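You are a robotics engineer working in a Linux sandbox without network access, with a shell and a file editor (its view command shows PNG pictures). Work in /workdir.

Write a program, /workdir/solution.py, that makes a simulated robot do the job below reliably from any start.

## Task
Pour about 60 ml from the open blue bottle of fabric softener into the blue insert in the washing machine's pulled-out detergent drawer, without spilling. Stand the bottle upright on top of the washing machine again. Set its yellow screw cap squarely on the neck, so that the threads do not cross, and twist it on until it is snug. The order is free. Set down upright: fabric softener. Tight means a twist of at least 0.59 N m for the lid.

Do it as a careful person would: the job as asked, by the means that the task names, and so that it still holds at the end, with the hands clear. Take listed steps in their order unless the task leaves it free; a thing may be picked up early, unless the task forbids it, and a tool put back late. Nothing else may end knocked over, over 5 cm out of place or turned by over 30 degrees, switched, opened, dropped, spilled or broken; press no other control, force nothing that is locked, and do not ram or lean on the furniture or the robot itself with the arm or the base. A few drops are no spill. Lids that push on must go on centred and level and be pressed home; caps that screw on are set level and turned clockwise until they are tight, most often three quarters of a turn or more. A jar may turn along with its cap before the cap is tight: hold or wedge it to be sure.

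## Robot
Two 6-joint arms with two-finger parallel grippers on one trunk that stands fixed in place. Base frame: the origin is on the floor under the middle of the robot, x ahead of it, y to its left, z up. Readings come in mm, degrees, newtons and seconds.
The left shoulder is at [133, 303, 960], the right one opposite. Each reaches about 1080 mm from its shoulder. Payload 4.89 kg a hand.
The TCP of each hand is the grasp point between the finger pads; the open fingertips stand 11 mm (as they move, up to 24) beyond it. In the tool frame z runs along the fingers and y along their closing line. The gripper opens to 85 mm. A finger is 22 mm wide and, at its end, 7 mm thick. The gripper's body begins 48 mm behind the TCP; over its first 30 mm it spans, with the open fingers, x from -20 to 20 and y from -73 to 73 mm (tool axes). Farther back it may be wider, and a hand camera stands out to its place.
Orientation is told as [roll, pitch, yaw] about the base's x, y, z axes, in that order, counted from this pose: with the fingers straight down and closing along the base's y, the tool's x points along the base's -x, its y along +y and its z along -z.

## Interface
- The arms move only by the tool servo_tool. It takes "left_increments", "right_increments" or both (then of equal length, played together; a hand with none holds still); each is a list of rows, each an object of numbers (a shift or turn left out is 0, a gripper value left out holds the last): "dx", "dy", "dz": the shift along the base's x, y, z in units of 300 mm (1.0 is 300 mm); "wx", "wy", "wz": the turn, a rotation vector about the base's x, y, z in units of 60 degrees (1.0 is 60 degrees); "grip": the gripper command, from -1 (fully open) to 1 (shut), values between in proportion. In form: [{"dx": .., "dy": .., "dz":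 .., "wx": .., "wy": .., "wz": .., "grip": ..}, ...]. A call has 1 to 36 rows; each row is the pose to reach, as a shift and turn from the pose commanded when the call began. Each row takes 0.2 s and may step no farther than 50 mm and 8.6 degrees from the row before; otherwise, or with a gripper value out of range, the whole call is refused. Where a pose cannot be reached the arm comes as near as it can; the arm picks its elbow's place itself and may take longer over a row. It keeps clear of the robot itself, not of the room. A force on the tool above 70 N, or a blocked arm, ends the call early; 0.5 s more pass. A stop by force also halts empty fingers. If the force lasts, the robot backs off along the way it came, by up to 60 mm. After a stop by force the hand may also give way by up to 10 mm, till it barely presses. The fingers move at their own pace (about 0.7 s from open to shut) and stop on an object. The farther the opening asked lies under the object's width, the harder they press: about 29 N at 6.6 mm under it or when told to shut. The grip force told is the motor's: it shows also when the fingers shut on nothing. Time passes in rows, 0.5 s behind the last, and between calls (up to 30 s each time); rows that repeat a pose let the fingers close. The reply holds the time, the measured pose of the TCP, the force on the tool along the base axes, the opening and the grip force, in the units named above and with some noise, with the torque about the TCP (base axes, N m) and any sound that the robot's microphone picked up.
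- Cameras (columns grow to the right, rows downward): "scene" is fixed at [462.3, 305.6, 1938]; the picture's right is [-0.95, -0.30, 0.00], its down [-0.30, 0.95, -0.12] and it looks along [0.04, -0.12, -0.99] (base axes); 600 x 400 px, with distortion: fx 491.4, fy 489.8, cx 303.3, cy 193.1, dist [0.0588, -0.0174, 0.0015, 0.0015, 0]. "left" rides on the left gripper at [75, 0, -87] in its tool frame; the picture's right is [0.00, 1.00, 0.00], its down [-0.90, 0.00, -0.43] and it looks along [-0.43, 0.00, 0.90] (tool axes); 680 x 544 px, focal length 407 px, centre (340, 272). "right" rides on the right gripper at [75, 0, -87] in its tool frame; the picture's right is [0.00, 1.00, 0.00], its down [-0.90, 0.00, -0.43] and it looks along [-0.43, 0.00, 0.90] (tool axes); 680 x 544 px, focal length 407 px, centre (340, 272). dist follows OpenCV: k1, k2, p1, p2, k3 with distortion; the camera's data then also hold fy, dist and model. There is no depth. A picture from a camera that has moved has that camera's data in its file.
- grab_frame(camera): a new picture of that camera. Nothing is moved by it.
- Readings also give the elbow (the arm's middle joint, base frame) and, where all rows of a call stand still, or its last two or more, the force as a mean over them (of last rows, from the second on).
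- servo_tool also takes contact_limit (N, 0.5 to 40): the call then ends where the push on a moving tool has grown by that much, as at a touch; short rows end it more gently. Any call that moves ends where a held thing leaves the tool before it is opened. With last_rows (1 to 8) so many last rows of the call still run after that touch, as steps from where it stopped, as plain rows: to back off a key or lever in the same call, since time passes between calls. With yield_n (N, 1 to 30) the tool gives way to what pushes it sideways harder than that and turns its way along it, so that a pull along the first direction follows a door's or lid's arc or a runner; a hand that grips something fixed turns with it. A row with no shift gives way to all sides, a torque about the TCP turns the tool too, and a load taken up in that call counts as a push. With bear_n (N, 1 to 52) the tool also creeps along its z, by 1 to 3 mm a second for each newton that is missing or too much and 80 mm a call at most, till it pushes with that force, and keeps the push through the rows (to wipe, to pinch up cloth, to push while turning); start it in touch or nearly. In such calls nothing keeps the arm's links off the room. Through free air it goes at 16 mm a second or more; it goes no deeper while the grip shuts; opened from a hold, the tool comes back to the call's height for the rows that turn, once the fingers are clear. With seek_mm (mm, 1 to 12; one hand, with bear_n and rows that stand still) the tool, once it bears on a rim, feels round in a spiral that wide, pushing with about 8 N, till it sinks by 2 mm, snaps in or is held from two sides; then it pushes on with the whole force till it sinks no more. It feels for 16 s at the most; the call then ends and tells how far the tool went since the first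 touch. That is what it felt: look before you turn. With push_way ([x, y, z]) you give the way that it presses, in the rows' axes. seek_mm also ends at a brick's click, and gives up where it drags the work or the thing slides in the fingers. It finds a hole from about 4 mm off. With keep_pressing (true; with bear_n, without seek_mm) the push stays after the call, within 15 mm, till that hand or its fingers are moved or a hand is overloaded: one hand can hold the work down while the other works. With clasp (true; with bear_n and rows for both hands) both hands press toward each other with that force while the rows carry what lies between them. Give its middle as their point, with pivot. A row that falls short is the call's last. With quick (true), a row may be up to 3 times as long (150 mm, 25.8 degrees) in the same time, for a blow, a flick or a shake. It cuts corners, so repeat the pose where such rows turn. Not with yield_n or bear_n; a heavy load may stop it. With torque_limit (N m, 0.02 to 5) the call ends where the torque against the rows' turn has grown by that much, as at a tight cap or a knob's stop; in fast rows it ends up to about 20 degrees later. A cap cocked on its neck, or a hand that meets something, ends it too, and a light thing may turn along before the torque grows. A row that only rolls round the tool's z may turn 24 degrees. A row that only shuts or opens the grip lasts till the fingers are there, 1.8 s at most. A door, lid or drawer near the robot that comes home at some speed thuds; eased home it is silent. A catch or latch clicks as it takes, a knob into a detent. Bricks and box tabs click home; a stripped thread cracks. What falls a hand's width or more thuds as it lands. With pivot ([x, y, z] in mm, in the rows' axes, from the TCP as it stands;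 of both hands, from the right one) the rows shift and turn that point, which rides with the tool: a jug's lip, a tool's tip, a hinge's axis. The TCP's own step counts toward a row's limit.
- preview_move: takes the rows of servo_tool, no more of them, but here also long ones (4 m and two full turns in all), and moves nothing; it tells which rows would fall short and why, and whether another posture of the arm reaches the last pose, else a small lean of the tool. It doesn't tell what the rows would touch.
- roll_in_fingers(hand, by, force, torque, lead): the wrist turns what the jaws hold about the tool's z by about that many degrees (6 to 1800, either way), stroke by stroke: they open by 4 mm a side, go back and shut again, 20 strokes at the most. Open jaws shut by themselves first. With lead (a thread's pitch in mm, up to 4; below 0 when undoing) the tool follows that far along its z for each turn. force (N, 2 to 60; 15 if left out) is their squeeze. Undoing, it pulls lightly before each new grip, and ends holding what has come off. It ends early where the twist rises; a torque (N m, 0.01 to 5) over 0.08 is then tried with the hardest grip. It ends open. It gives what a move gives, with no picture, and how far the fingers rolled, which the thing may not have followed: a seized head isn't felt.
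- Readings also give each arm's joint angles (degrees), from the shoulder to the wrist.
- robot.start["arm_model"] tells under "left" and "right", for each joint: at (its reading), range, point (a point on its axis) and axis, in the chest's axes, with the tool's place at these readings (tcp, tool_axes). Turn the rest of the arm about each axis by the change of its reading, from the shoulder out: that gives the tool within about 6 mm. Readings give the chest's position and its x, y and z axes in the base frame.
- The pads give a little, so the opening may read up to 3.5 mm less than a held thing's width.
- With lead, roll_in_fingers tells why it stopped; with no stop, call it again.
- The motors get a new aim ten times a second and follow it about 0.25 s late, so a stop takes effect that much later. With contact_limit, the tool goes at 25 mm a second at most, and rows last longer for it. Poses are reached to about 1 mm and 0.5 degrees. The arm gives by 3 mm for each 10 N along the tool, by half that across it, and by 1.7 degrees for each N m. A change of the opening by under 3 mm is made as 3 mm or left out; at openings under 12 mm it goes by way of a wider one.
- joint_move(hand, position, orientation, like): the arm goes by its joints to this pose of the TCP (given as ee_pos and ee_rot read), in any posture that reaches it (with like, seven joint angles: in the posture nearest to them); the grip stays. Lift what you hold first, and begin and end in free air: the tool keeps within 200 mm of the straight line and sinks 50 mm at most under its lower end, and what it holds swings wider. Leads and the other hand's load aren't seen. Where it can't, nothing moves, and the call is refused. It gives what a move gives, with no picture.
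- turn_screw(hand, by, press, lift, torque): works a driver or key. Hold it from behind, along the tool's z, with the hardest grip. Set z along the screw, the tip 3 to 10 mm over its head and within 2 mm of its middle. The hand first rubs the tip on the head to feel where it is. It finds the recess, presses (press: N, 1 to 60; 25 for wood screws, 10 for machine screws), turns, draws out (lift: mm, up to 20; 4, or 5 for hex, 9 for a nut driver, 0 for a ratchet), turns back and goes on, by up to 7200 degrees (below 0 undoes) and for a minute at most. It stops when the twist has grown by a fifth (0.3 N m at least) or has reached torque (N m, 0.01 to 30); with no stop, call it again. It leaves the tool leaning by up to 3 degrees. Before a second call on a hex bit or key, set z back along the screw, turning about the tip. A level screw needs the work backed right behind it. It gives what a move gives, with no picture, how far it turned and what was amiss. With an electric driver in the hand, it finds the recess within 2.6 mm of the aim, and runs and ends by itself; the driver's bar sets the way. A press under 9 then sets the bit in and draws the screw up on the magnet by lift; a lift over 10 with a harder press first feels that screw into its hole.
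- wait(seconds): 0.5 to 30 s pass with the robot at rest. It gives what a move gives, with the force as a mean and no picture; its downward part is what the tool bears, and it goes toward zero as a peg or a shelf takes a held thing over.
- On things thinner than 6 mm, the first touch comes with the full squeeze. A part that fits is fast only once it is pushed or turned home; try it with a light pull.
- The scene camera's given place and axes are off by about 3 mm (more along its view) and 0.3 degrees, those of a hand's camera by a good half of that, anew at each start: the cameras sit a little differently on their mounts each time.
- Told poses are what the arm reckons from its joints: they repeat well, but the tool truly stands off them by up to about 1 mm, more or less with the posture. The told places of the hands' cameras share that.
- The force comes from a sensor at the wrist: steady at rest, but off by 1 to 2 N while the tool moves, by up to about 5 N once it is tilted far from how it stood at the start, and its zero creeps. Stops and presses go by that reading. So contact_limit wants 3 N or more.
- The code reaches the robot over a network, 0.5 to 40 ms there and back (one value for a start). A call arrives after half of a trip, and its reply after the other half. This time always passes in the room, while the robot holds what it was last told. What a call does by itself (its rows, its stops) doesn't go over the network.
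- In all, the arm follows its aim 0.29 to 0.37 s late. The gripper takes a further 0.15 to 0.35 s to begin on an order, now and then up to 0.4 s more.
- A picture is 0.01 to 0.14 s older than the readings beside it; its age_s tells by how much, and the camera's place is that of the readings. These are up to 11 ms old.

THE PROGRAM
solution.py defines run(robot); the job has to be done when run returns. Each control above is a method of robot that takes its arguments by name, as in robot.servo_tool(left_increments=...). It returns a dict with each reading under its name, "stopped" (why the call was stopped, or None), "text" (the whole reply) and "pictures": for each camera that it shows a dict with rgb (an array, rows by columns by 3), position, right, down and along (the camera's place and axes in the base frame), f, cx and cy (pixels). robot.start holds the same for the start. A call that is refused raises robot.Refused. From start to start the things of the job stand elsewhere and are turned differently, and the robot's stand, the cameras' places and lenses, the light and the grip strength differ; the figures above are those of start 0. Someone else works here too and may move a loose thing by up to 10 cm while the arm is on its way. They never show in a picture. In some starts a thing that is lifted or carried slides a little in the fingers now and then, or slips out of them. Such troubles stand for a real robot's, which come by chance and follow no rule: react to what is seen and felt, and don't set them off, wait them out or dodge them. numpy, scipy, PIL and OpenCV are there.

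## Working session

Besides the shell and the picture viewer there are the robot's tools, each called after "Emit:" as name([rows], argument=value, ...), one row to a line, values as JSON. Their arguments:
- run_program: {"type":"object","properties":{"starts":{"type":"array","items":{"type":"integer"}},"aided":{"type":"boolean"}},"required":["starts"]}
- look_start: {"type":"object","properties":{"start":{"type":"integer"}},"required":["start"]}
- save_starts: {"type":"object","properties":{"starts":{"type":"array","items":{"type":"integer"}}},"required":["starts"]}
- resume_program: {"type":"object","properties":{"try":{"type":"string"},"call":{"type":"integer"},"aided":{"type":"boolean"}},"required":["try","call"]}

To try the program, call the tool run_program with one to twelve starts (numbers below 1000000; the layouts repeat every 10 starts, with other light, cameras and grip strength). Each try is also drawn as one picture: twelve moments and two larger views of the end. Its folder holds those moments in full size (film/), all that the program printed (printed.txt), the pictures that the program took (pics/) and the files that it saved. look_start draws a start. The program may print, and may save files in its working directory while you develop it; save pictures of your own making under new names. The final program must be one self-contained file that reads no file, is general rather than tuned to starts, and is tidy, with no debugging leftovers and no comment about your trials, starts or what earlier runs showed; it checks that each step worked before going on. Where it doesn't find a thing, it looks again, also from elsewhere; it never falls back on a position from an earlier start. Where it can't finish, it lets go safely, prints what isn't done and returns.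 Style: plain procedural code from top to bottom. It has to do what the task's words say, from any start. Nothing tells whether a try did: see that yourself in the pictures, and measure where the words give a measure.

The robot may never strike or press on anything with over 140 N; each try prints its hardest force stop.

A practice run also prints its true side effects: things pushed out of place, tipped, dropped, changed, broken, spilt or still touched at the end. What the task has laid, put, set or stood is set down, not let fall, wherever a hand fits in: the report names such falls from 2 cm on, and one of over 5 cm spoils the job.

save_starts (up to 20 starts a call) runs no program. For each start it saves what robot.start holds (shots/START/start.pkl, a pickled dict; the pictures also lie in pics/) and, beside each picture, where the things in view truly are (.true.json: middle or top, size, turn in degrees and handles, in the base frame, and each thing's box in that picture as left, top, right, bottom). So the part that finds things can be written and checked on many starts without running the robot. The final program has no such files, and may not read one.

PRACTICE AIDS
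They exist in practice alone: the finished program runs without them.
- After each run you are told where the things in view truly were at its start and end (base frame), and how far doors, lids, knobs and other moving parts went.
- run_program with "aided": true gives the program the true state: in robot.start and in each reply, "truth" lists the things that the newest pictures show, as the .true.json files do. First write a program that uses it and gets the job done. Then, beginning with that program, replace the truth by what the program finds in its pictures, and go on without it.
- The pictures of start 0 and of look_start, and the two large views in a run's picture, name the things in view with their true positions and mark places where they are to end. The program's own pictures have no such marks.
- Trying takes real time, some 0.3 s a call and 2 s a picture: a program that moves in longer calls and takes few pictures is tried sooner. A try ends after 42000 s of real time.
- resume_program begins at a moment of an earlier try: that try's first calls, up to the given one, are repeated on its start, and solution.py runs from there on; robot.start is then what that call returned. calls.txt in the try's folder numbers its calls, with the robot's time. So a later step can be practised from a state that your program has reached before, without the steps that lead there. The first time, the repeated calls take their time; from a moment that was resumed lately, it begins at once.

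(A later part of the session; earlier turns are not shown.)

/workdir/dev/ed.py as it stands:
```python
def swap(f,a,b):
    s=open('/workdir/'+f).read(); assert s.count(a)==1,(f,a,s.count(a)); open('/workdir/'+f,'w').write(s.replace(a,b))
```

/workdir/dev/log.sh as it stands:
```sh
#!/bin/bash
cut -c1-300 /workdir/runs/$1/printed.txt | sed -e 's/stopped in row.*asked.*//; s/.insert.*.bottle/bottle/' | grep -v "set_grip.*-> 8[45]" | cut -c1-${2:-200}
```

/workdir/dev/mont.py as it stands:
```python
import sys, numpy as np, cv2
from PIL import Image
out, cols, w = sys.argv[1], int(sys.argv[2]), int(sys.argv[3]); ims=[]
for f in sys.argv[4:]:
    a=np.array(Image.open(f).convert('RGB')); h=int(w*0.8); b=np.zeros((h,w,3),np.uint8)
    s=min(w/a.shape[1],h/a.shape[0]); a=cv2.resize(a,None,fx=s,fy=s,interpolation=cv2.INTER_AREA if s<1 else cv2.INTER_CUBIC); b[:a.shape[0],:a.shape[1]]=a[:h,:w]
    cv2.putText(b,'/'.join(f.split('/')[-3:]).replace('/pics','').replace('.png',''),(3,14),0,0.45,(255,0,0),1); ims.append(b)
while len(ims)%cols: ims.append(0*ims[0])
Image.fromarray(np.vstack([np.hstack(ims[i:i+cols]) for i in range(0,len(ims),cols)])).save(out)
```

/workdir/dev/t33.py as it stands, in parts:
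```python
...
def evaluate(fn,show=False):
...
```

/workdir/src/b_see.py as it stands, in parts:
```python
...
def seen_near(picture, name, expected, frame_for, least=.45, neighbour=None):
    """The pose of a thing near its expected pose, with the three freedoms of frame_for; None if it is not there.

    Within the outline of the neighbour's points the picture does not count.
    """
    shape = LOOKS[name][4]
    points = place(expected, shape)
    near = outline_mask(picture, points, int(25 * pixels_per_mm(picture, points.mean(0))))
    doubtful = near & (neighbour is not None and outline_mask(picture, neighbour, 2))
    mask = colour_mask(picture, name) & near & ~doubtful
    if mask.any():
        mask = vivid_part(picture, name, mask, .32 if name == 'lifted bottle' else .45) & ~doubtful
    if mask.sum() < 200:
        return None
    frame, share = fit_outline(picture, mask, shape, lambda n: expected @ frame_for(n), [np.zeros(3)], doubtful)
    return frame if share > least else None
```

```bash
cd /workdir && dev/log.sh 046_start72 170 | grep -v DIAG | head -60; echo ------; dev/log.sh 046_start71 170 | grep -v DIAG | head -80
```

```text
   0.0 survey  -> None {bottle': '<[494.8 193.9 850. ] yaw 82>', 'cap': '<[802.2 222.7 868. ] yaw 0>', 'soap': '<[790.2 307.7 850. ] yaw 7>'}
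   0.0 choose_pour  -> right yaw 15 side 1 wrist -1 aim [454.8  14.8] lip 868 
  15.7 has_stayed ['left', 'bottle'] -> True <[495.3 191.8 850. ] yaw 81> share 0.84 
  25.0 has_stayed ['left', 'bottle'] -> True <[495.  191.3 850. ] yaw 81> share 0.84 
  26.9 has_stayed ['left', 'bottle'] -> True <[495.  191.4 850. ] yaw 81> share 0.84 
  31.0 set_grip ['right'] -> 61.200 30.4
  31.0 take_bottle  -> None 
  49.7 carry_bottle  -> True 
  60.7 weigh  -> 497.775 tilt 0.2 tare 21 gap 61.2
  66.8 aim_at_insert  -> None <[456.7  13.5 741. ] yaw 44> share 0.75
  66.8 check_hold  -> None share 0.44 lever 147.9 used 148.0 slides 0 lip error [ 0.5  0.  -0.3]
  67.7 check_hold  -> None share 0.31 lever 147.9 used 148.0 slides 0 lip error [ 0.5  0.  -0.3]
  93.7 weigh  -> 493.611 tilt 67.5 tare 21 gap 61.2
  93.7 check_hold  -> None share 0.38 lever 147.9 used 148.0 slides 0 lip error [ 0.5  0.  -0.3]
  93.7 aim_at_insert  -> None <[456.5  13.5 741. ] yaw 44> share 0.75
  98.9   still tilt 89.11 F -377.6 W 490.8
  99.7   still tilt 89.11 F -370.4 W 480.3
 100.6   still tilt 89.11 F -365.3 W 468.0
 101.4   still tilt 89.11 F -363.3 W 471.8
 101.4 follow_stream  -> 2.551 tilt 89.11 poured 21.8
 102.6 pour_once  -> 2.551 asked 89.21 poured 27.7 real 37562
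 104.7 check_hold  -> None share 0.31 lever 147.9 used 148.0 slides 0 lip error [ 0.5  0.  -0.3]
 124.9 weigh  -> 466.551 tilt 67.2 tare 21 gap 61.2
 124.9 check_hold  -> None share 0.34 lever 147.9 used 148.0 slides 0 lip error [ 0.5  0.  -0.3]
 124.9 aim_at_insert  -> None <[456.5  13.4 741. ] yaw 44> share 0.75
 131.3 pour_once  -> 16.000 asked 90.16 poured 56.6 real 37862
 133.3 check_hold  -> None share 0.41 lever 147.9 used 148.0 slides 0 lip error [ 0.5  0.  -0.3]
 153.5 weigh  -> 446.193 tilt 67.7 tare 21 gap 61.2
 153.5 check_hold  -> None share 0.41 lever 147.9 used 148.0 slides 0 lip error [ 0.5  0.  -0.3]
 153.5 aim_at_insert  -> None <[456.6  13.4 741. ] yaw 44> share 0.75
 158.7 pour_once  -> 16.000 asked 90.25 poured 59.6 real 38084
 160.7 check_hold  -> None share 0.41 lever 147.9 used 148.0 slides 0 lip error [ 0.5  0.  -0.3]
 181.0 weigh  -> 440.181 tilt 67.3 tare 21 gap 61.2
 181.0 check_hold  -> None share 0.38 lever 147.9 used 148.0 slides 0 lip error [ 0.5  0.  -0.3]
 181.0 aim_at_insert  -> None <[456.4  13.4 741. ] yaw 44> share 0.75
 186.1 pour_once  -> 16.000 asked 90.60 poured 64.0 real 38321
 188.1 check_hold  -> None share 0.25 lever 147.9 used 148.0 slides 0 lip error [ 0.5  0.  -0.3]
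 208.4 weigh  -> 437.061 tilt 67.1 tare 21 gap 61.2
 208.4 check_hold  -> None share 0.38 lever 147.9 used 148.0 slides 0 lip error [ 0.5  0.  -0.3]
 208.4 pour_into_insert  -> None 
 233.7 carry_bottle  -> True 
 238.2   servo right {'contact_limit': 4} p [466.9, 193.9, 960.2] F [2.7, -0.4, -2.7] gap 61.2 | 
 239.6 stand_bottle  -> None 
 242.8 set_grip ['right'] -> 61.500 29.0
 254.1 has_stayed ['left', 'cap'] -> True <[800.  218.9 868. ] yaw 0> share 0.88 
 259.5 has_stayed ['left', 'cap'] -> True <[799.4 219.6 868. ] yaw 0> share 0.75 
 264.7 set_grip ['left'] -> 49.600 29.1
 270.7   servo left {'contact_limit': 4} p [823.4, 188.3, 878.2] F [0.0, -0.2, 0.8] gap 49.6 | 
 274.4 move_over_top ['cap'] -> True 
 276.5 has_stayed ['left', 'cap'] -> True <[824.7 189.2 868. ] yaw 0> share 0.66 
 280.0 has_stayed ['left', 'cap'] -> True <[824.4 189.5 868. ] yaw 0> share 0.72 
 285.0 set_grip ['left'] -> 49.000 29.1
 287.3 cap_in_hand  -> <[825.  189.5 992.6] yaw 0> share 1.00 
 287.3 take_cap  -> <[825.  189.5 992.6] yaw 0> 
 291.8 cap_in_hand  -> <[ 509.2  188.6 1165.6] yaw -15> share 0.94 
 299.6   servo left {'bear_n': 8} p [475.5, 200.9, 1111.5] F [0.18, 0.44, 2.55] gap 49.0 | 
 299.6 cap_in_hand  -> <[ 475.6  201.1 1101.4] yaw -15> share 0.91 
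 299.6 seat_cap  -> True mouth [ 475.5  200.9 1087. ]
 330.8 set_grip ['left'] -> 49.300 29.9
 344.5 tighten_cap  -> True ([-0.19, -0.26, 0.69], [-0.06, 0.14, -0.42], [475.8, 199.3, 1110.4])
------
   0.0 survey  -> None {bottle': '<[564.  214.9 850. ] yaw 80>', 'cap': '<[791.9 213.6 868. ] yaw 0>', 'soap': '<[669.6 407.1 850. ] yaw 4>'}
   0.0 choose_pour  -> right yaw 45 side 1 wrist -1 aim [454.3  -8.5] lip 868 
   7.7 has_stayed ['left', 'bottle'] -> True <[566.9 218.9 850. ] yaw 80> share 0.81 
  16.7 has_stayed ['left', 'bottle'] -> True <[566.8 218.9 850. ] yaw 80> share 0.81 
  18.6 has_stayed ['left', 'bottle'] -> True <[566.8 218.9 850. ] yaw 80> share 0.81 
  22.9 set_grip ['right'] -> 60.800 41.7
  22.9 take_bottle  -> None 
  41.1 carry_bottle  -> True 
  48.0 weigh  -> 474.198 tilt 0.2 tare -93 gap 60.4
  54.0 aim_at_insert  -> None <[451.7  -9.1 741. ] yaw 90> share 0.94
  54.0 check_hold  -> None share 0.44 lever 148.1 used 148.0 slides 0 lip error [-0.3 -0.1 -0.3]
  55.0 check_hold  -> None share 0.47 lever 148.1 used 148.0 slides 0 lip error [-0.3 -0.1 -0.3]
  80.6 weigh  -> 477.607 tilt 67.9 tare -93 gap 60.4
  80.6 check_hold  -> None share 0.44 lever 148.1 used 148.0 slides 0 lip error [-0.3 -0.1 -0.3]
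  80.6 aim_at_insert  -> None <[451.7  -9.2 741. ] yaw 90> share 0.94
  85.8   still tilt 89.78 F -357.1 W 480.4
  86.6   still tilt 89.78 F -359.2 W 470.2
  87.4   still tilt 89.78 F -355.1 W 475.3
  88.2   still tilt 89.78 F -357.1 W 476.0
  88.2 follow_stream  -> 0.000 tilt 89.78 poured 2.1
  89.4 pour_once  -> 0.000 asked 89.80 poured 7.1 real 37453
  91.5 check_hold  -> None share 0.47 lever 148.1 used 148.0 slides 0 lip error [-0.3 -0.1 -0.3]
 111.4 weigh  -> 471.368 tilt 68.2 tare -93 gap 60.0
 111.4 check_hold  -> None share 0.53 lever 148.1 used 148.0 slides 0 lip error [-0.3 -0.1 -0.3]
 111.4 aim_at_insert  -> None <[451.7  -9.2 741. ] yaw 90> share 0.94
 116.8   still tilt 90.68 F -358.2 W 456.8
 117.6   still tilt 90.68 F -361.2 W 461.5
 118.4   still tilt 90.68 F -357.1 W 460.8
 119.2   still tilt 90.68 F -350.0 W 461.3
 120.0   still tilt 90.68 F -348.0 W 462.2
 120.0 follow_stream  -> 2.551 tilt 90.68 poured 24.0
 121.2 pour_once  -> 2.551 asked 90.90 poured 29.9 real 37737
 123.3 check_hold  -> None share 0.47 lever 148.1 used 148.0 slides 0 lip error [-0.3 -0.1 -0.3]
 143.8 weigh  -> 471.814 tilt 67.8 tare -93 gap 58.4
 143.8 check_hold  -> None share 1.00 lever 142.3 used 148.0 slides 1 lip error [-7.3 -0.1 10.1]
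 163.8 weigh  -> 472.103 tilt 67.8 tare -93 gap 58.4
 163.8 check_hold  -> None share 1.00 lever 146.9 used 146.9 slides 2 lip error [-3.6 -0.1 12. ]
 183.7 weigh  -> 476.671 tilt 67.8 tare -93 gap 58.4
 183.7 check_hold  -> None share 1.00 lever 147.1 used 146.9 slides 2 lip error [-3.5 -0.1 12.1]
 183.7 aim_at_insert  -> None <[451.8  -9.1 741. ] yaw 90> share 0.94
 189.1   still tilt 91.38 F -378.6 W 468.2
 189.9   still tilt 91.38 F -372.4 W 459.1
 190.7   still tilt 91.38 F -368.4 W 450.0
 191.6   still tilt 91.38 F -365.3 W 468.9
 191.6 follow_stream  -> 3.401 tilt 91.38 poured 21.9
 192.8 pour_once  -> 3.401 asked 91.40 poured 28.1 real 38173
 194.8 check_hold  -> None share 0.41 lever 147.1 used 146.9 slides 2 lip error [-3.5 -0.1 12.1]
 214.7 weigh  -> 455.558 tilt 67.9 tare -93 gap 58.4
 214.7 check_hold  -> None share 0.38 lever 147.1 used 146.9 slides 2 lip error [-3.5 -0.1 12.1]
 214.7 aim_at_insert  -> None <[451.9  -9.2 741. ] yaw 90> share 1.00
 221.5 pour_once  -> 16.000 asked 92.33 poured 55.8 real 38507
 223.7 check_hold  -> None share 0.38 lever 147.1 used 146.9 slides 2 lip error [-3.5 -0.1 12.1]
 243.6 weigh  -> 444.231 tilt 67.8 tare -93 gap 58.4
 243.6 check_hold  -> None share 0.38 lever 147.1 used 146.9 slides 2 lip error [-3.5 -0.1 12.1]
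 243.6 aim_at_insert  -> None <[452.1  -9.3 741. ] yaw 90> share 1.00
 249.8 pour_once  -> 16.000 asked 92.99 poured 57.5 real 38843
 252.0 check_hold  -> None share 0.38 lever 147.1 used 146.9 slides 2 lip error [-3.5 -0.1 12.1]
 271.9 weigh  -> 422.826 tilt 67.9 tare -93 gap 58.4
 271.9 check_hold  -> None share 0.34 lever 147.1 used 146.9 slides 2 lip error [-3.5 -0.1 12.1]
 271.9 aim_at_insert  -> None <[452.1  -9.3 741. ] yaw 90> share 1.00
 277.3 pour_once  -> 16.000 asked 92.77 poured 65.4 real 39122
 279.5 check_hold  -> None share 0.34 lever 147.1 used 146.9 slides 2 lip error [-3.5 -0.1 12.1]
 299.4 weigh  -> 421.045 tilt 68.1 tare -93 gap 58.4
 299.4 check_hold  -> None share 0.34 lever 147.1 used 146.9 slides 2 lip error [-3.5 -0.1 12.1]
 299.4 pour_into_insert  -> None 
 327.7 carry_bottle  -> True 
 331.9   servo right {'contact_limit': 4} p [549.1, 293.7, 950.1] F [4.2, -1.1, -1.2] gap 58.4 | 
 333.1 stand_bottle  -> None 
 336.1 set_grip ['right'] -> 60.800 41.5
 339.7 has_stayed ['left', 'cap'] -> True <[799.5 219.5 868. ] yaw 0> share 0.66 
 343.3 has_stayed ['left', 'cap'] -> True <[799.2 219.7 868. ] yaw 0> share 0.75 
 348.4 set_grip ['left'] -> 49.600 41.0
 350.7 cap_in_hand  -> <[801.8 220.5 989.6] yaw 0> share 1.00 
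 350.7 take_cap  -> <[801.8 220.5 989.6] yaw 0> 
 354.6 cap_in_hand  -> <[ 590.2  300.6 1166.3] yaw 0> share 1.00 
 362.2   servo left {'bear_n': 8} p [554.2, 300.7, 1140.6] F [-0.86, -0.01, 6.35] gap 49.6 | 
 362.2 cap_in_hand  -> <[ 555.6  301.7 1127.4] yaw 0> share 1.00 
 370.5   servo left {'bear_n': 8, 'seek_mm': 4} p [557.4, 300.7, 1112.7] F [-0.45, 0.02, 5.86] gap 49.6 | the left tool went since the first touch: [3.5, 0.0, -27.9] / st
 370.5 cap_in_hand  -> <[ 559.1  301.1 1099.1] yaw -0> share 0.97 
 370.5 seat_cap  -> True mouth [ 556.3  301.4 1087. ]
```

```bash
cd /workdir && ls runs/046_start71/pics | grep png | head -60 | tr '\n' ' '; echo; ls runs/046_start78/pics | grep png| tr '\n' ' '; echo; cat dev/t33.py; ls keep
```

```text
000_left.png 000_right.png 000_scene.png 003_left.png 008_left.png 010_left.png 035_left.png 036_left.png 038_left.png 061_left.png 062_left.png 073_left.png 092_left.png 093_left.png 105_left.png 122_left.png 123_scene.png 140_left.png 157_left.png 158_left.png 168_left.png 185_left.png 186_left.png 191_left.png 207_left.png 208_left.png 213_left.png 229_left.png 230_left.png 235_left.png 251_left.png 252_left.png 274_left.png 276_left.png 281_left.png 283_left.png 287_left.png 290_left.png 305_left.png 
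000_left.png 000_right.png 000_scene.png 003_left.png 006_left.png 017_left.png 020_left.png 022_left.png 043_left.png 046_left.png 064_scene.png 065_right.png 066_left.png 069_left.png 071_left.png 073_left.png 094_left.png 095_left.png 097_left.png 119_left.png 120_left.png 130_left.png 146_left.png 147_left.png 154_left.png 171_left.png 172_left.png 176_left.png 193_left.png 194_left.png 198_left.png 215_left.png 216_left.png 220_left.png 236_left.png 237_left.png 242_left.png 258_left.png 259_left.png 263_left.png 279_left.png 280_scene.png 283_left.png 300_scene.png 301_right.png 302_left.png 305_left.png 307_left.png 309_left.png 311_left.png 314_left.png 323_left.png 325_left.png 330_left.png 332_left.png 336_left.png 351_left.png 
import sys; sys.path.insert(0,'dev')
from t25 import *
import copy,glob
for s,r in ((70,'039'),(73,'039'),(74,'039'),(71,'040'),(72,'040')):
    if s not in D:
        w=world(f'{r}_start{s}'); w.pour=choose_pour(w); w.robot=w.reply=None; D[s]=w; pickle.dump(D,open('keep/w.pkl','wb'))
PAIRS={52:(66.7,[(42,66),(76,96),(106,125),(161,179),(206,222)]),53:(70,[(70,96)]and[(68,70),(96,98),(144,146)]),54:(70.4,[(74,76),(155,157)]),56:(69.3,[(65,67),(121,123)]),57:(67.5,[(56,80),(92,110),(115,133),(138,155)]),59:(68.8,[(73,75),(102,104)]),63:(67.8,[(54,78),(85,104),(109,127),(132,149)]),66:(67.7,[(51,75),(85,103),(108,126),(131,148)]),70:(68,[(59,83),(93,112)]),73:(68,[(55,79),(86,105),(110,128)]),74:(68,[(56,80),(92,110)]),71:(68.3,[(39,63),(74,94),(101,120),(125,143),(148,165)]),72:(67.4,[(42,66),(77,96),(102,119)])}
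def pic(s,n): return load(glob.glob(f'keep/{s}/pics/{n:03d}_*.png')[0])
P={(s,n):pic(s,n) for s in PAIRS for pr in PAIRS[s][1] for n in pr}
for s in (53,54,56,59):
    PAIRS[s]=(PAIRS[s][0],[(a,a) for a,b in PAIRS[s][1]])
W={}
for s,(t,prs) in PAIRS.items():
    w=W[s]=copy.deepcopy(D[s]); exp=pouring_pose(w.pour,t)
    w.things['insert']=seen_near(P[s,prs[0][0]],'insert',w.things['insert'],lambda n:standing(*n,0),0,place(exp,LOOKS['lifted bottle'][4])); w.pour.aim=pouring_aim(w)
def evaluate(fn,show=False):
    sh=[];rep=[];tiles=[]
    for s,(t,prs) in PAIRS.items():
        w=W[s]; exp=pouring_pose(w.pour,t); line=''
        for pr in prs:
            o=[]
            for n in pr:
                b=fn(P[s,n],'lifted bottle',exp,slid,0,place(w.things['insert'],LOOKS['insert'][4])); sh.append(S['s'])
                o.append((place(np.linalg.inv(exp)@b,[[0,0,80],[0,0,RIM]])-[[0,0,80],[0,0,RIM]]).flat[[0,3,2]])
            line+=' %.2f %.2f %s %s |'%(sh[-2],sh[-1],o[0],o[1]-o[0]); rep.append(o[1]-o[0])
        tiles.append(tile(P[s,n],S['m'],[project(P[s,n],place(b,LOOKS['lifted bottle'][4]))],400))
        if show: print(s,line.replace('  ',' '))
    e=[]
    for r in ('041','042','043','044','045'):
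        s,g=pickle.load(open(f'keep/71a/diag_{r}.pkl','rb')); T=tool_of(SimpleNamespace(reply=s),'right'); B=T@np.linalg.inv(SIDE_GRIP)
        t=[t for t in g['truth'] if 'soft' in t['name']][0]
        b=fn(g['pictures']['left'],'lifted bottle',B,slid,0,place(standing(452,-9,0,741),LOOKS['insert'][4])); sh.append(S['s'])
        e.append((place(np.linalg.inv(B)@b,[[0,0,131.5]])[0]-place(np.linalg.inv(B),[t['centre']])[0])[[0,2]])
    print('share mean %.2f min %.2f'%(np.mean(sh),np.min(sh)),'repeat p90',np.percentile(np.abs(rep),90,axis=0),'truth err',np.array(e).T.ravel())
    if show: Image.fromarray(np.vstack([np.hstack((tiles+tiles)[k:k+5]) for k in (0,5,10)])).save('/tmp/a.png')
def variant(k):
    def fn(picture, name, expected, frame_for, least=.45, neighbour=None):
        shape = LOOKS[name][4]; points = place(expected, shape)
        near = outline_mask(picture, points, int(25 * pixels_per_mm(picture, points.mean(0))))
        doubtful = near & outline_mask(picture, neighbour, 2)
        mask = colour_mask(picture, name) & near & ~doubtful
        mask = vivid_part(picture, name, mask, k) & ~doubtful&near
        return G['fit_outline'](picture, mask, shape, lambda n: expected @ frame_for(n), [np.zeros(3)], doubtful)[0]
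    return fn
if __name__=='__main__':
    evaluate(seen_near)
    for k in (.15,.2,.3,.35): print(k,end=' '); evaluate(variant(k))
    evaluate(variant(.25),True)
52
53
54
56
57
59
63
66
70
71
71a
71b
72
73
74
w.pkl
```

```bash
cd /workdir && for s in 71 72 78; do mkdir -p keep/n$s; cp -r runs/046_start$s/pics runs/046_start$s/printed.txt runs/046_start$s/calls.txt keep/n$s/; done; python dev/mont.py /tmp/a.png 3 600 runs/046_start71/pics/{061,157,168}_left.png runs/046_start78/pics/{043,094,279}_left.png $(ls runs/046_start72/pics/*_left.png | sed -n 7p) runs/046_start78/pics/{000,280}_scene.png; cat dev/t25.py
```

```text
import sys; sys.path.insert(0,'dev')
from t24 import *
import t19
L=LOOKS['lifted bottle']
_f=G['fit_outline']; S={}
def f(*a):
    r=_f(*a); S['s']=r[1]; S['m']=a[1]; S['f']=r[0]; return r
G['fit_outline']=f
PICS={53:['068','096','121','144','166'],54:['074','102','129','155','178'],56:['065','094','121','146'],59:['073','102','125']}
TILT={53:[69.9,70.2,70.3,70.2,70.0],54:[70.5,70.2,70.4,70.3,70.5],56:[69.4,69.4,69.1,69.2],59:[68.8,68.8,69.1]}
def go(look,show=False):
  LOOKS['lifted bottle']=look; tiles=[]; tot=[]
  for s in PICS:
    import copy
    w=copy.deepcopy(D[s]); out=[]
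    for a,t in zip(PICS[s],TILT[s]):
        exp=pouring_pose(w.pour,t); p=load(f'keep/{s}/pics/{a}_left.png')
        ins=seen_near(p,'insert',w.things['insert'],lambda n:standing(*n,0),0,place(exp,look[4])); si=S['s']; w.things['insert']=ins; w.pour.aim=pouring_aim(w)
        b=seen_near(p,'lifted bottle',exp,slid,0,place(ins,LOOKS['insert'][4])); tot.append(S['s'])
        out.append('%.2f %s %.2f %s'%(si,ins[:2,3].round(),S['s'],(place(np.linalg.inv(exp)@b,[[0,0,60],[0,0,RIM]])-[[0,0,60],[0,0,RIM]]).flat[[0,3,5]]))
    tiles.append(tile(p,S['m'],[project(p,place(b,look[4])),project(p,place(ins,LOOKS['insert'][4]))]))
    if show: print(s,' | '.join(out))
  print(look[:3],np.mean(tot).round(2),np.min(tot))
  if show: Image.fromarray(np.vstack([np.hstack(tiles[:2]),np.hstack(tiles[2:])])).save('/tmp/a.png')
if __name__=='__main__':
  go(L,True)
  for c in (((210,250),.2,.15),((210,250),.25,.15),((212,250),.25,.1),((210,250),.15,.2)): go((*c,*L[3:]))
  for foot in ([(0,50,27),(10,54,31)],[(2,50,27),(10,54,30)],[(3,52,26),(12,54,29)],[(3,50,24),(12,54,28)]):
    print(foot); go(((210,250),.2,.15,TOP,np.vstack([BOTTLE_HEAD,rings(foot,1.3)])))
```

View /tmp/a.png

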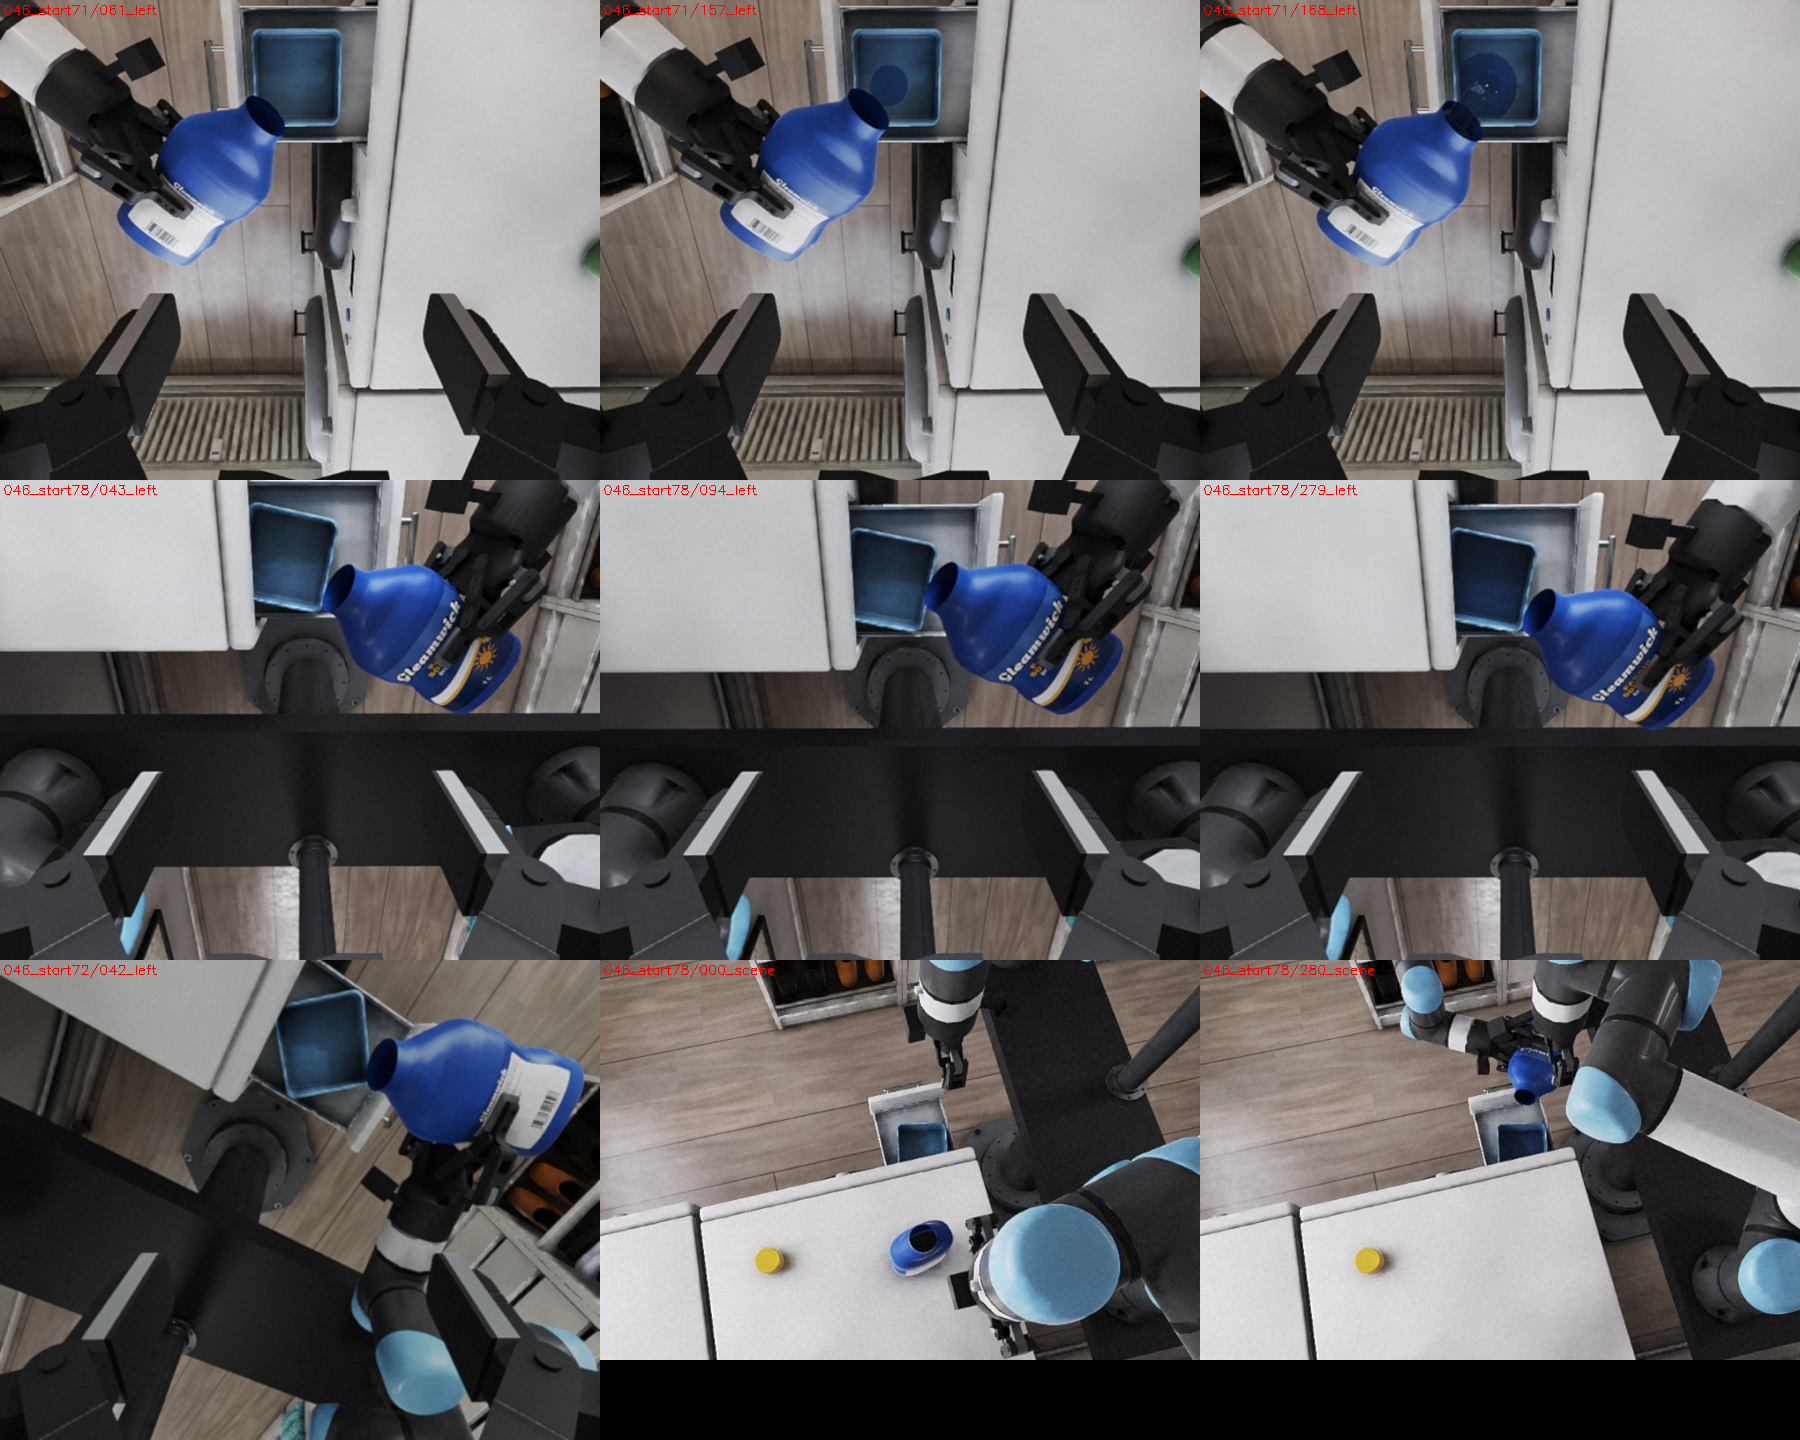

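```bash
cd /workdir && cat dev/t24.py | head -40; cat dev/t19.py | head -40; grep -n "^ *\(58\|59\|60\|61\|62\) " runs/046_start71/calls.txt | cut -c1-300; cat runs/046_start71/pics/061_left.json | head -c 900
```

```text
import sys; sys.path.insert(0,'dev')
from t19 import *
import pickle,os
np.set_printoptions(precision=1,suppress=True,linewidth=200)
CASES=[(53,69.9,'068','166'),(54,70.5,'074','178'),(56,69.4,'065','146'),(59,68.8,'073','125')]
def slid(n): return pose(SIDE_GRIP[:3, 3] + [n[0], 0, n[1]], turn([0, 1, 0], n[2])) @ pose(-SIDE_GRIP[:3, 3])
if not os.path.exists('keep/w.pkl'):
    D={}
    for s,t,a,b in CASES:
        w=world(f'035_start{s}'); w.pour=choose_pour(w); w.robot=w.reply=None; D[s]=w
    pickle.dump(D,open('keep/w.pkl','wb'))
D=pickle.load(open('keep/w.pkl','rb'))
def tile(p,m,outlines,size=680):
    pts=np.vstack(outlines); c=((pts.min(0)+pts.max(0))/2).astype(int); r=int(np.ptp(pts,axis=0).max()*.56); K=size/(2*r)
    big=lambda i,it:cv2.warpAffine(i,np.array([[K,0,-(c[0]-r)*K],[0,K,-(c[1]-r)*K]]),(size,size),flags=it)
    im=big(p['rgb'],cv2.INTER_LINEAR)
    cs,_=cv2.findContours(big(m.astype(np.uint8),cv2.INTER_NEAREST),cv2.RETR_EXTERNAL,cv2.CHAIN_APPROX_NONE); cv2.drawContours(im,cs,-1,(255,0,0),1)
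    for o,col in zip(outlines,[(0,255,0),(255,255,0),(255,0,255)]): cv2.polylines(im,[cv2.convexHull(((o-c+r)*K).astype(np.int32))],True,col,1)
    return im
if __name__=='__main__':
  tiles=[]
  for s,t,a,b in CASES:
    w=D[s]; exp=pouring_pose(w.pour,t); p=load(f'keep/{s}/pics/{a}_left.png'); shape=LOOKS['lifted bottle'][4]
    m=colour_mask(p,'bottle')&outline_mask(p,place(exp,shape),30)
    fr,sh=fit_outline(p,m,shape,lambda n:exp@slid(n),[np.zeros(3)]); ins=sightings(w,p,'insert'); print(s,sh,[(x[0],x[1][:2,3]) for x in ins])
    tiles.append(tile(p,m|colour_mask(p,'insert'),[project(p,place(fr,shape)),project(p,place(ins[0][1],LOOKS['insert'][4]))]))
  Image.fromarray(np.vstack([np.hstack(tiles[:2]),np.hstack(tiles[2:])])).save('/tmp/a.png')
import sys,glob,json,numpy as np,cv2
from PIL import Image
G={}
exec(''.join(open(f).read() for f in sorted(glob.glob('/workdir/src/[a-f]_*.py'))),G); globals().update({k:v for k,v in G.items() if not k.startswith('__')})
def load(f):
    p=json.load(open(f[:-4]+'.json')); p['rgb']=np.array(Image.open(f).convert('RGB'))
    for k in ('position','right','down','along'): p[k]=np.array(p[k])
    return p
def world(run):
    st={'pictures':{c:load(f'runs/{run}/pics/000_{c}.png') for c in ('scene','left','right')}}
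    w=SimpleNamespace(robot=SimpleNamespace(start=st),reply=st,machine=None,things={},capped=False)
    pics=find_machine(w)
    for n in ('bottle','cap','soap'): 
        s=best_sighting(w,pics,n)
        if s is not None: w.things[n]=s
    return w
if __name__=='__main__':
  tiles=[]
  for run,pic,hand,yaw,side,tilt in (('033_start47','055_right','left',285,1,70.76),('032_start35','034_scene','right',45,1,69.72),('033_start38','059_scene','right',150,-1,70.5)):
    w=world(run); pour=min(pour_options(w,hand),key=lambda o:abs(o.yaw-yaw)+50*(o.side!=side)); exp=pouring_pose(pour,tilt)
    p=load(f'runs/{run}/pics/{pic}.png'); shape=LOOKS['bottle'][4]
    m=colour_mask(p,'bottle')&outline_mask(p,place(exp,shape),int(25*pixels_per_mm(p,exp[:3,3])))
    fr,sh=fit_outline(p,m,shape,lambda n:exp@pose([n[0],0,n[1]],turn([0,1,0],n[2])),[np.zeros(3)])
    print(run,pour.yaw,sh,np.round(np.linalg.inv(exp)@fr,2)[:3,3])
    pts=project(p,place(fr,shape)); c=pts.mean(0).astype(int); r=int(np.ptp(pts,axis=0).max()*.65); K=700/(2*r)
    big=lambda i,it:cv2.warpAffine(i,np.array([[K,0,-(c[0]-r-.0)*K],[0,K,-(c[1]-r)*K]]),(700,700),flags=it)
    im=big(p['rgb'],cv2.INTER_LINEAR)
    cs,_=cv2.findContours(big(m.astype(np.uint8),cv2.INTER_NEAREST),cv2.RETR_EXTERNAL,cv2.CHAIN_APPROX_NONE); cv2.drawContours(im,cs,-1,(255,0,0),1)
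    cv2.polylines(im,[cv2.convexHull(((pts-c+r)*K).astype(np.int32))],True,(0,255,0),1)
    cv2.polylines(im,[cv2.convexHull(((project(p,place(exp,shape))-c+r)*K).astype(np.int32))],True,(255,255,0),1); tiles.append(im)
  Image.fromarray(np.hstack(tiles)).save('dev/a.png')
58:58 91.5 s servo_tool
59:59 91.5 s grab_frame
60:60 92.9 s servo_tool
61:61 94.3 s servo_tool
62:62 95.8 s servo_tool
{"position": [439.3, -8.9, 1277.5], "right": [0.004, 1.0, 0.0066], "down": [0.9014, -0.0065, 0.4331], "along": [0.4331, 0.0043, -0.9014], "f": 407.4, "cx": 340.0, "cy": 272.0, "age_s": 0.023}
```

```bash
cd /workdir && cat > dev/t40.py <<'E'
import sys; sys.path.insert(0,'dev')
from t33 import *
evaluate(seen_near,True)
E
time python dev/t40.py 2>&1 | cut -c1-260; diff <(grep -n "LIFTED_BODY =" dev/src_v3/b_see.py) <(grep -n "LIFTED_BODY =" src/b_see.py)
```

```text
52  0.97 0.97 [-0.7 0.6 2.5] [ 0.  0.3 -0.9] | 1.00 0.97 [0.8 1.1 1.2] [-0.3 -0.2 -1.1] | 0.97 0.97 [1. 0.5 6.4] [-0.2 -0.5 0.3] | 0.91 0.44 [ 0.4 1.3 -2.5] [ 3.7 6.4 34.6] | 0.88 0.88 [-1.6 0. -2.9] [-0.1 -0.2 -0.5] |
53  0.47 0.47 [ -3.5 -11.4 27.7] [0. 0. 0.] | 0.41 0.41 [ 0.4 -3. 31.9] [0. 0. 0.] | 0.47 0.47 [-3.4 -5.4 30.2] [0. 0. 0.] |
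54  0.44 0.44 [ -5.9 -15.2 32. ] [0. 0. 0.] | 0.97 0.97 [2.1 0.5 7.6] [0. 0. 0.] |
56  0.41 0.41 [ 3.5 26.4 25.5] [0. 0. 0.] | 0.69 0.69 [-3.8 2.2 10.3] [0. 0. 0.] |
57  0.78 1.00 [5.4 4.5 3.1] [ 0.1 0.4 -0.4] | 0.41 0.38 [-0.6 -6.8 27.6] [1. 4.3 4.3] | 1.00 1.00 [5.8 6.5 1.8] [-0.4 -1.  0.9] | 0.78 0.47 [5. 5.1 2. ] [ -6.1 -10.4 28. ] |
59  0.31 0.31 [ 1. -0.3 33.6] [0. 0. 0.] | 0.41 0.41 [ 0.7 2. 35.5] [0. 0. 0.] |
63  1.00 0.56 [-0.5 -0.4 1.6] [ -2.4 -10.1 19.5] | 0.50 0.47 [-0.8 -2.8 32.2] [ 0.1 1.2 -3.4] | 0.50 0.50 [-1.9 -6. 26.9] [-2.4 -1.6 4.5] | 1.00 1.00 [0. 2.3 1.5] [-0.4 -0.2 0.6] |
66  0.47 0.50 [ 0.3 -3.3 29.1] [ 1. -0.3 -0. ] | 0.53 0.53 [ 1.2 -5.2 27.1] [0.4 1.7 1.1] | 0.50 0.53 [ 1.7 -2.9 28.7] [-0.6 -0.4 0.5] | 0.47 0.44 [ -3.2 -10.1 22.1] [ 0.5 -0.2 0.3] |
70  0.47 0.47 [ -3.1 -10.4 32.1] [-0. -0.2 0.1] | 0.47 0.47 [ -3.4 -11.3 32.4] [-0.4 0. -0. ] |
73  0.38 0.41 [ 1.2 -9.3 32.2] [-2.8 4.2 -0.5] | 0.38 0.41 [-3.1 -5.1 32. ] [ 2. -0.9 0.1] | 0.41 0.41 [-0.5 -4.3 31.4] [ 0.1 -1.1 0.3] |
74  0.41 0.47 [-1.4 -6.5 28.5] [ 2.1 -3. -3.3] | 0.34 0.38 [-1.8 -1.5 36. ] [ 0.1 0.4 -0.8] |
71  0.38 0.38 [ 6.8 6.4 26.1] [ 0.5 1.7 -2.9] | 0.34 0.41 [ 7.6 9.4 25.4] [-0. -1.8 8.2] | 0.50 0.47 [ 1.5 -2.1 28.7] [-0.3 -3.8 -1.1] | 0.50 0.53 [ 1. -4. 30.4] [-2.9 -5.3 -5.8] | 0.91 0.94 [ -1.4 -10.8 -6.1] [-0.8 -0.7 0.6] |
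72  0.34 0.72 [ 1.2 -0.3 21.7] [ -2.  -1.5 -27. ] | 0.44 0.88 [ 6.8 18.1 32.7] [ -7.3 -18. -36.2] | 0.44 0.41 [ 5.7 13.5 30.9] [0.4 1.7 0.4] |
share mean 0.57 min 0.28 repeat p90 [ 2.8  5.3 19.5] truth err [-3.1 -0.7  2.2  1.6  1.9 31.7 31.5 37.6 38.7 38.1]
real	0m4.734s
user	0m4.156s
sys	0m0.712s
```

View /tmp/a.png

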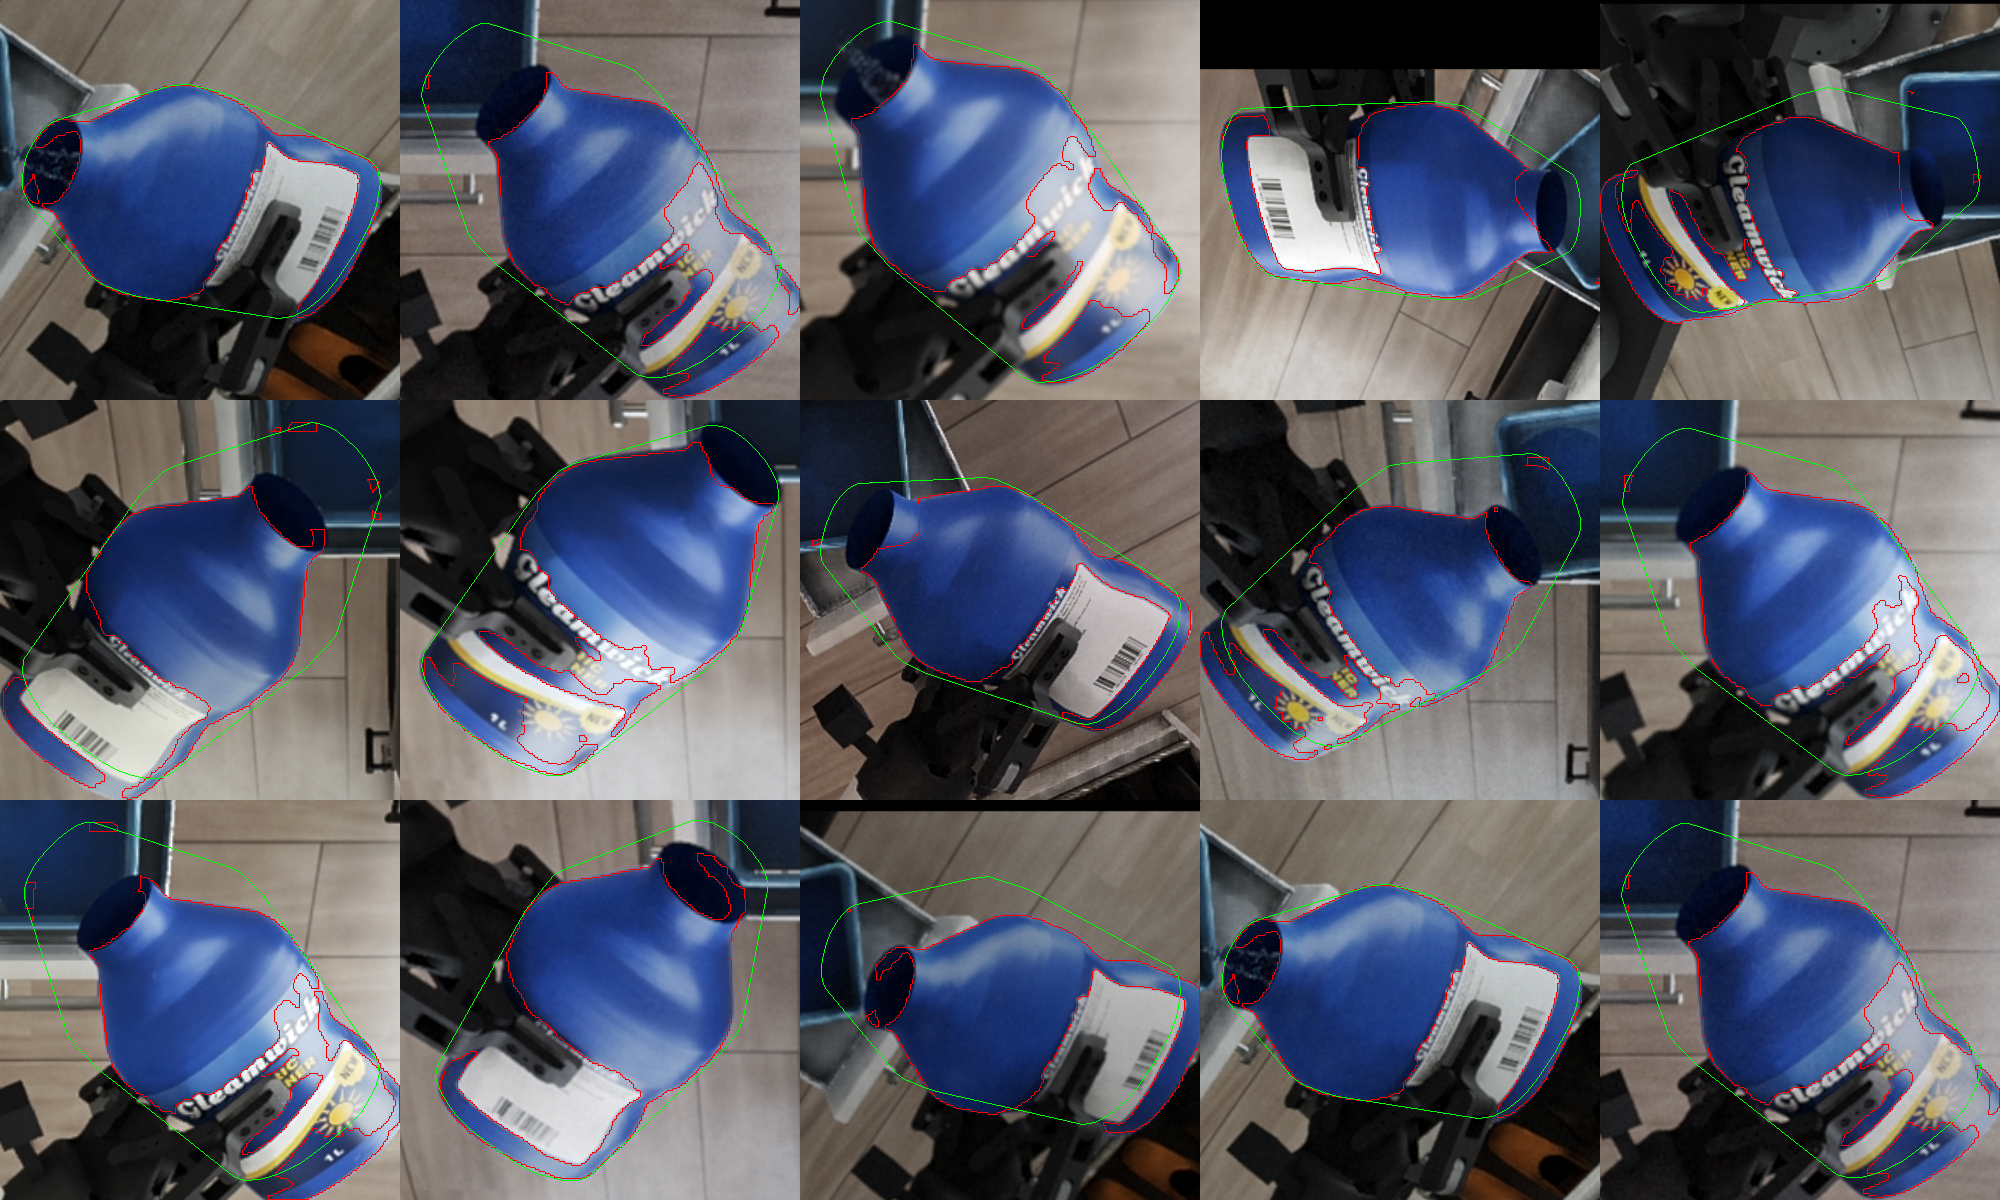

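```bash
cd /workdir && python - <<'E'
import sys; sys.path.insert(0,'dev')
from ed import swap
help(swap)
E
cat dev/ed.py
```

```text
Help on function swap in module ed:

swap(f, a, b)

def swap(f,a,b):
    s=open('/workdir/'+f).read(); assert s.count(a)==1,(f,a,s.count(a)); open('/workdir/'+f,'w').write(s.replace(a,b))
```

```bash
cd /workdir && python - <<'E'
import sys; sys.path.insert(0,'dev')
from ed import swap
swap('src/b_see.py',""".32 if name == 'lifted bottle' else .45) & ~doubtful""",""".32 if name == 'lifted bottle' else .45) & near & ~doubtful""")
E
python dev/t40.py 2>&1 | cut -c1-260; grep -n "vivid_part" -B6 -A3 dev/src_v3/b_see.py | tail -22
```

```text
52  0.97 0.97 [-0.7 0.6 2.5] [ 0.  0.3 -0.9] | 1.00 0.97 [0.8 1.1 1.2] [-0.3 -0.2 -1.1] | 0.97 0.97 [1. 0.5 6.4] [-0.2 -0.5 0.3] | 0.91 0.91 [ 0.4 1.3 -2.5] [-0.6 -0.6 -0.1] | 0.88 0.88 [-1.6 0. -2.9] [-0.1 -0.2 -0.5] |
53  1.00 1.00 [-1.5 -3.4 -3.7] [0. 0. 0.] | 1.00 1.00 [-1.7 0.4 -1.3] [0. 0. 0.] | 1.00 1.00 [-1.7 0.4 -0.8] [0. 0. 0.] |
54  0.94 0.94 [-5.4 -7.1 15.8] [0. 0. 0.] | 0.97 0.97 [2.1 0.5 7.6] [0. 0. 0.] |
56  0.94 0.94 [1.1 0.2 9.9] [0. 0. 0.] | 0.94 0.94 [-4.3 0.3 9.6] [0. 0. 0.] |
57  1.00 1.00 [5.7 5.1 2.7] [-0.2 -0.3 0.2] | 1.00 1.00 [5.4 5.3 2.7] [ 0.5 0.2 -0.1] | 1.00 1.00 [5.8 6.5 2. ] [-0.4 -1.  0.9] | 1.00 1.00 [5.1 5.4 1.9] [-0.5 -0.1 0.2] |
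59  1.00 1.00 [3.4 1.6 4.7] [0. 0. 0.] | 1.00 1.00 [-0.8 -1.3 0.6] [0. 0. 0.] |
63  1.00 1.00 [-0.5 -0.4 1.6] [-0.2 1.3 1.7] | 1.00 1.00 [-0.8 2.1 3. ] [-0.3 -1.3 -1.4] | 1.00 1.00 [-1. -0.6 3.4] [ 0.3 0.6 -0.2] | 1.00 1.00 [0. 2.3 1.5] [-0.4 -0.2 0.6] |
66  1.00 1.00 [-0.9 -3.6 6.6] [ 0.6 0.5 -0.4] | 1.00 1.00 [ 0.9 -1.2 6.4] [-0.1 0.2 -0.5] | 1.00 1.00 [0.2 2.9 8.3] [-0.4 -0.9 1.5] | 1.00 1.00 [-2.4 -4.8 9.3] [ 0.4 0.1 -0.5] |
70  1.00 1.00 [ 0.7 -0.4 -1.9] [-0.1 -0.4 -0.8] | 1.00 1.00 [ 0.8 -0.3 -0.2] [-0.5 -0.3 -0.5] |
73  1.00 1.00 [ 0.9 2.7 -5.8] [-0.2 -0.8 -0.1] | 1.00 1.00 [-0.1 1.5 -6.4] [0.4 0.5 0.1] | 1.00 1.00 [ 2.1 2.6 -6.8] [-0.6 -0.5 1.2] |
74  0.84 0.84 [ 0.2 0.7 -7.9] [0. 0.2 0.9] | 0.88 0.88 [ 0.1 0.3 -4.5] [-0. -0. -0.4] |
71  1.00 1.00 [ 7.8 11.5 2.4] [ 0.5 -0.2 -0.2] | 1.00 1.00 [ 8.5 11.6 1.3] [ 0.2 -0.1 1.1] | 1.00 1.00 [1.5 0.9 0.1] [ 0.4 0.1 -1. ] | 1.00 0.94 [ 0.8 0.6 -0.9] [-2. -3. 13.] | 0.91 0.94 [ -1.5 -10.8 -6.1] [-0.8 -0.7 0.6] |
72  0.88 0.88 [-0.4 -0.1 -2.4] [0.3 0.4 0.1] | 0.94 0.88 [-0.6 0.4 -2.6] [ 0.1 -0.3 -0.8] | 0.91 0.91 [ 0.1 1.9 -2.7] [ 0.1 -0.4 0.2] |
share mean 0.97 min 0.84 repeat p90 [0.6 0.9 1.2] truth err [-1.3 -1.  -1.2 -1.5 -0.9 -0.4  4.7  5.7  2.4 -1.5]
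--
111-        def frame_for(n):
112-            return pose(7 * np.tanh(n[3] / 7) * along) @ resting(*n[:2], n[2] * (tip > 0), tip)
113-
114-        frame, share = fit_outline(picture, whole, LOOKS['cap'][4], frame_for, [(x, y, yaw, 0) for yaw in yaws])
115-        return pose((resting(x, y, 0, tip)[2, 3] - frame[2, 3]) / along[2] * along) @ frame, share
116-
117:    along, value, whole = np.array(picture['along']), hsv_of(picture)[2], vivid_part(picture, 'cap', blob, .32)
118-    if not whole.any():
119-        return resting(x, y), 0.
120-    on_end, lying = fitted(0, [0]), fitted(90, [0, 60, 120])
--
206-    shape = LOOKS[name][4]
207-    points = place(expected, shape)
208-    near = outline_mask(picture, points, int(25 * pixels_per_mm(picture, points.mean(0))))
209-    doubtful = near & (neighbour is not None and outline_mask(picture, neighbour, 2))
210-    mask = colour_mask(picture, name) & near & ~doubtful
211-    if name in ('cap', 'insert') and mask.any():
212:        mask = vivid_part(picture, name, mask, .45) & ~doubtful
213-    if mask.sum() < 200:
214-        return None
215-    frame, share = fit_outline(picture, mask, shape, lambda n: expected @ frame_for(n), [np.zeros(3)], doubtful)
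```

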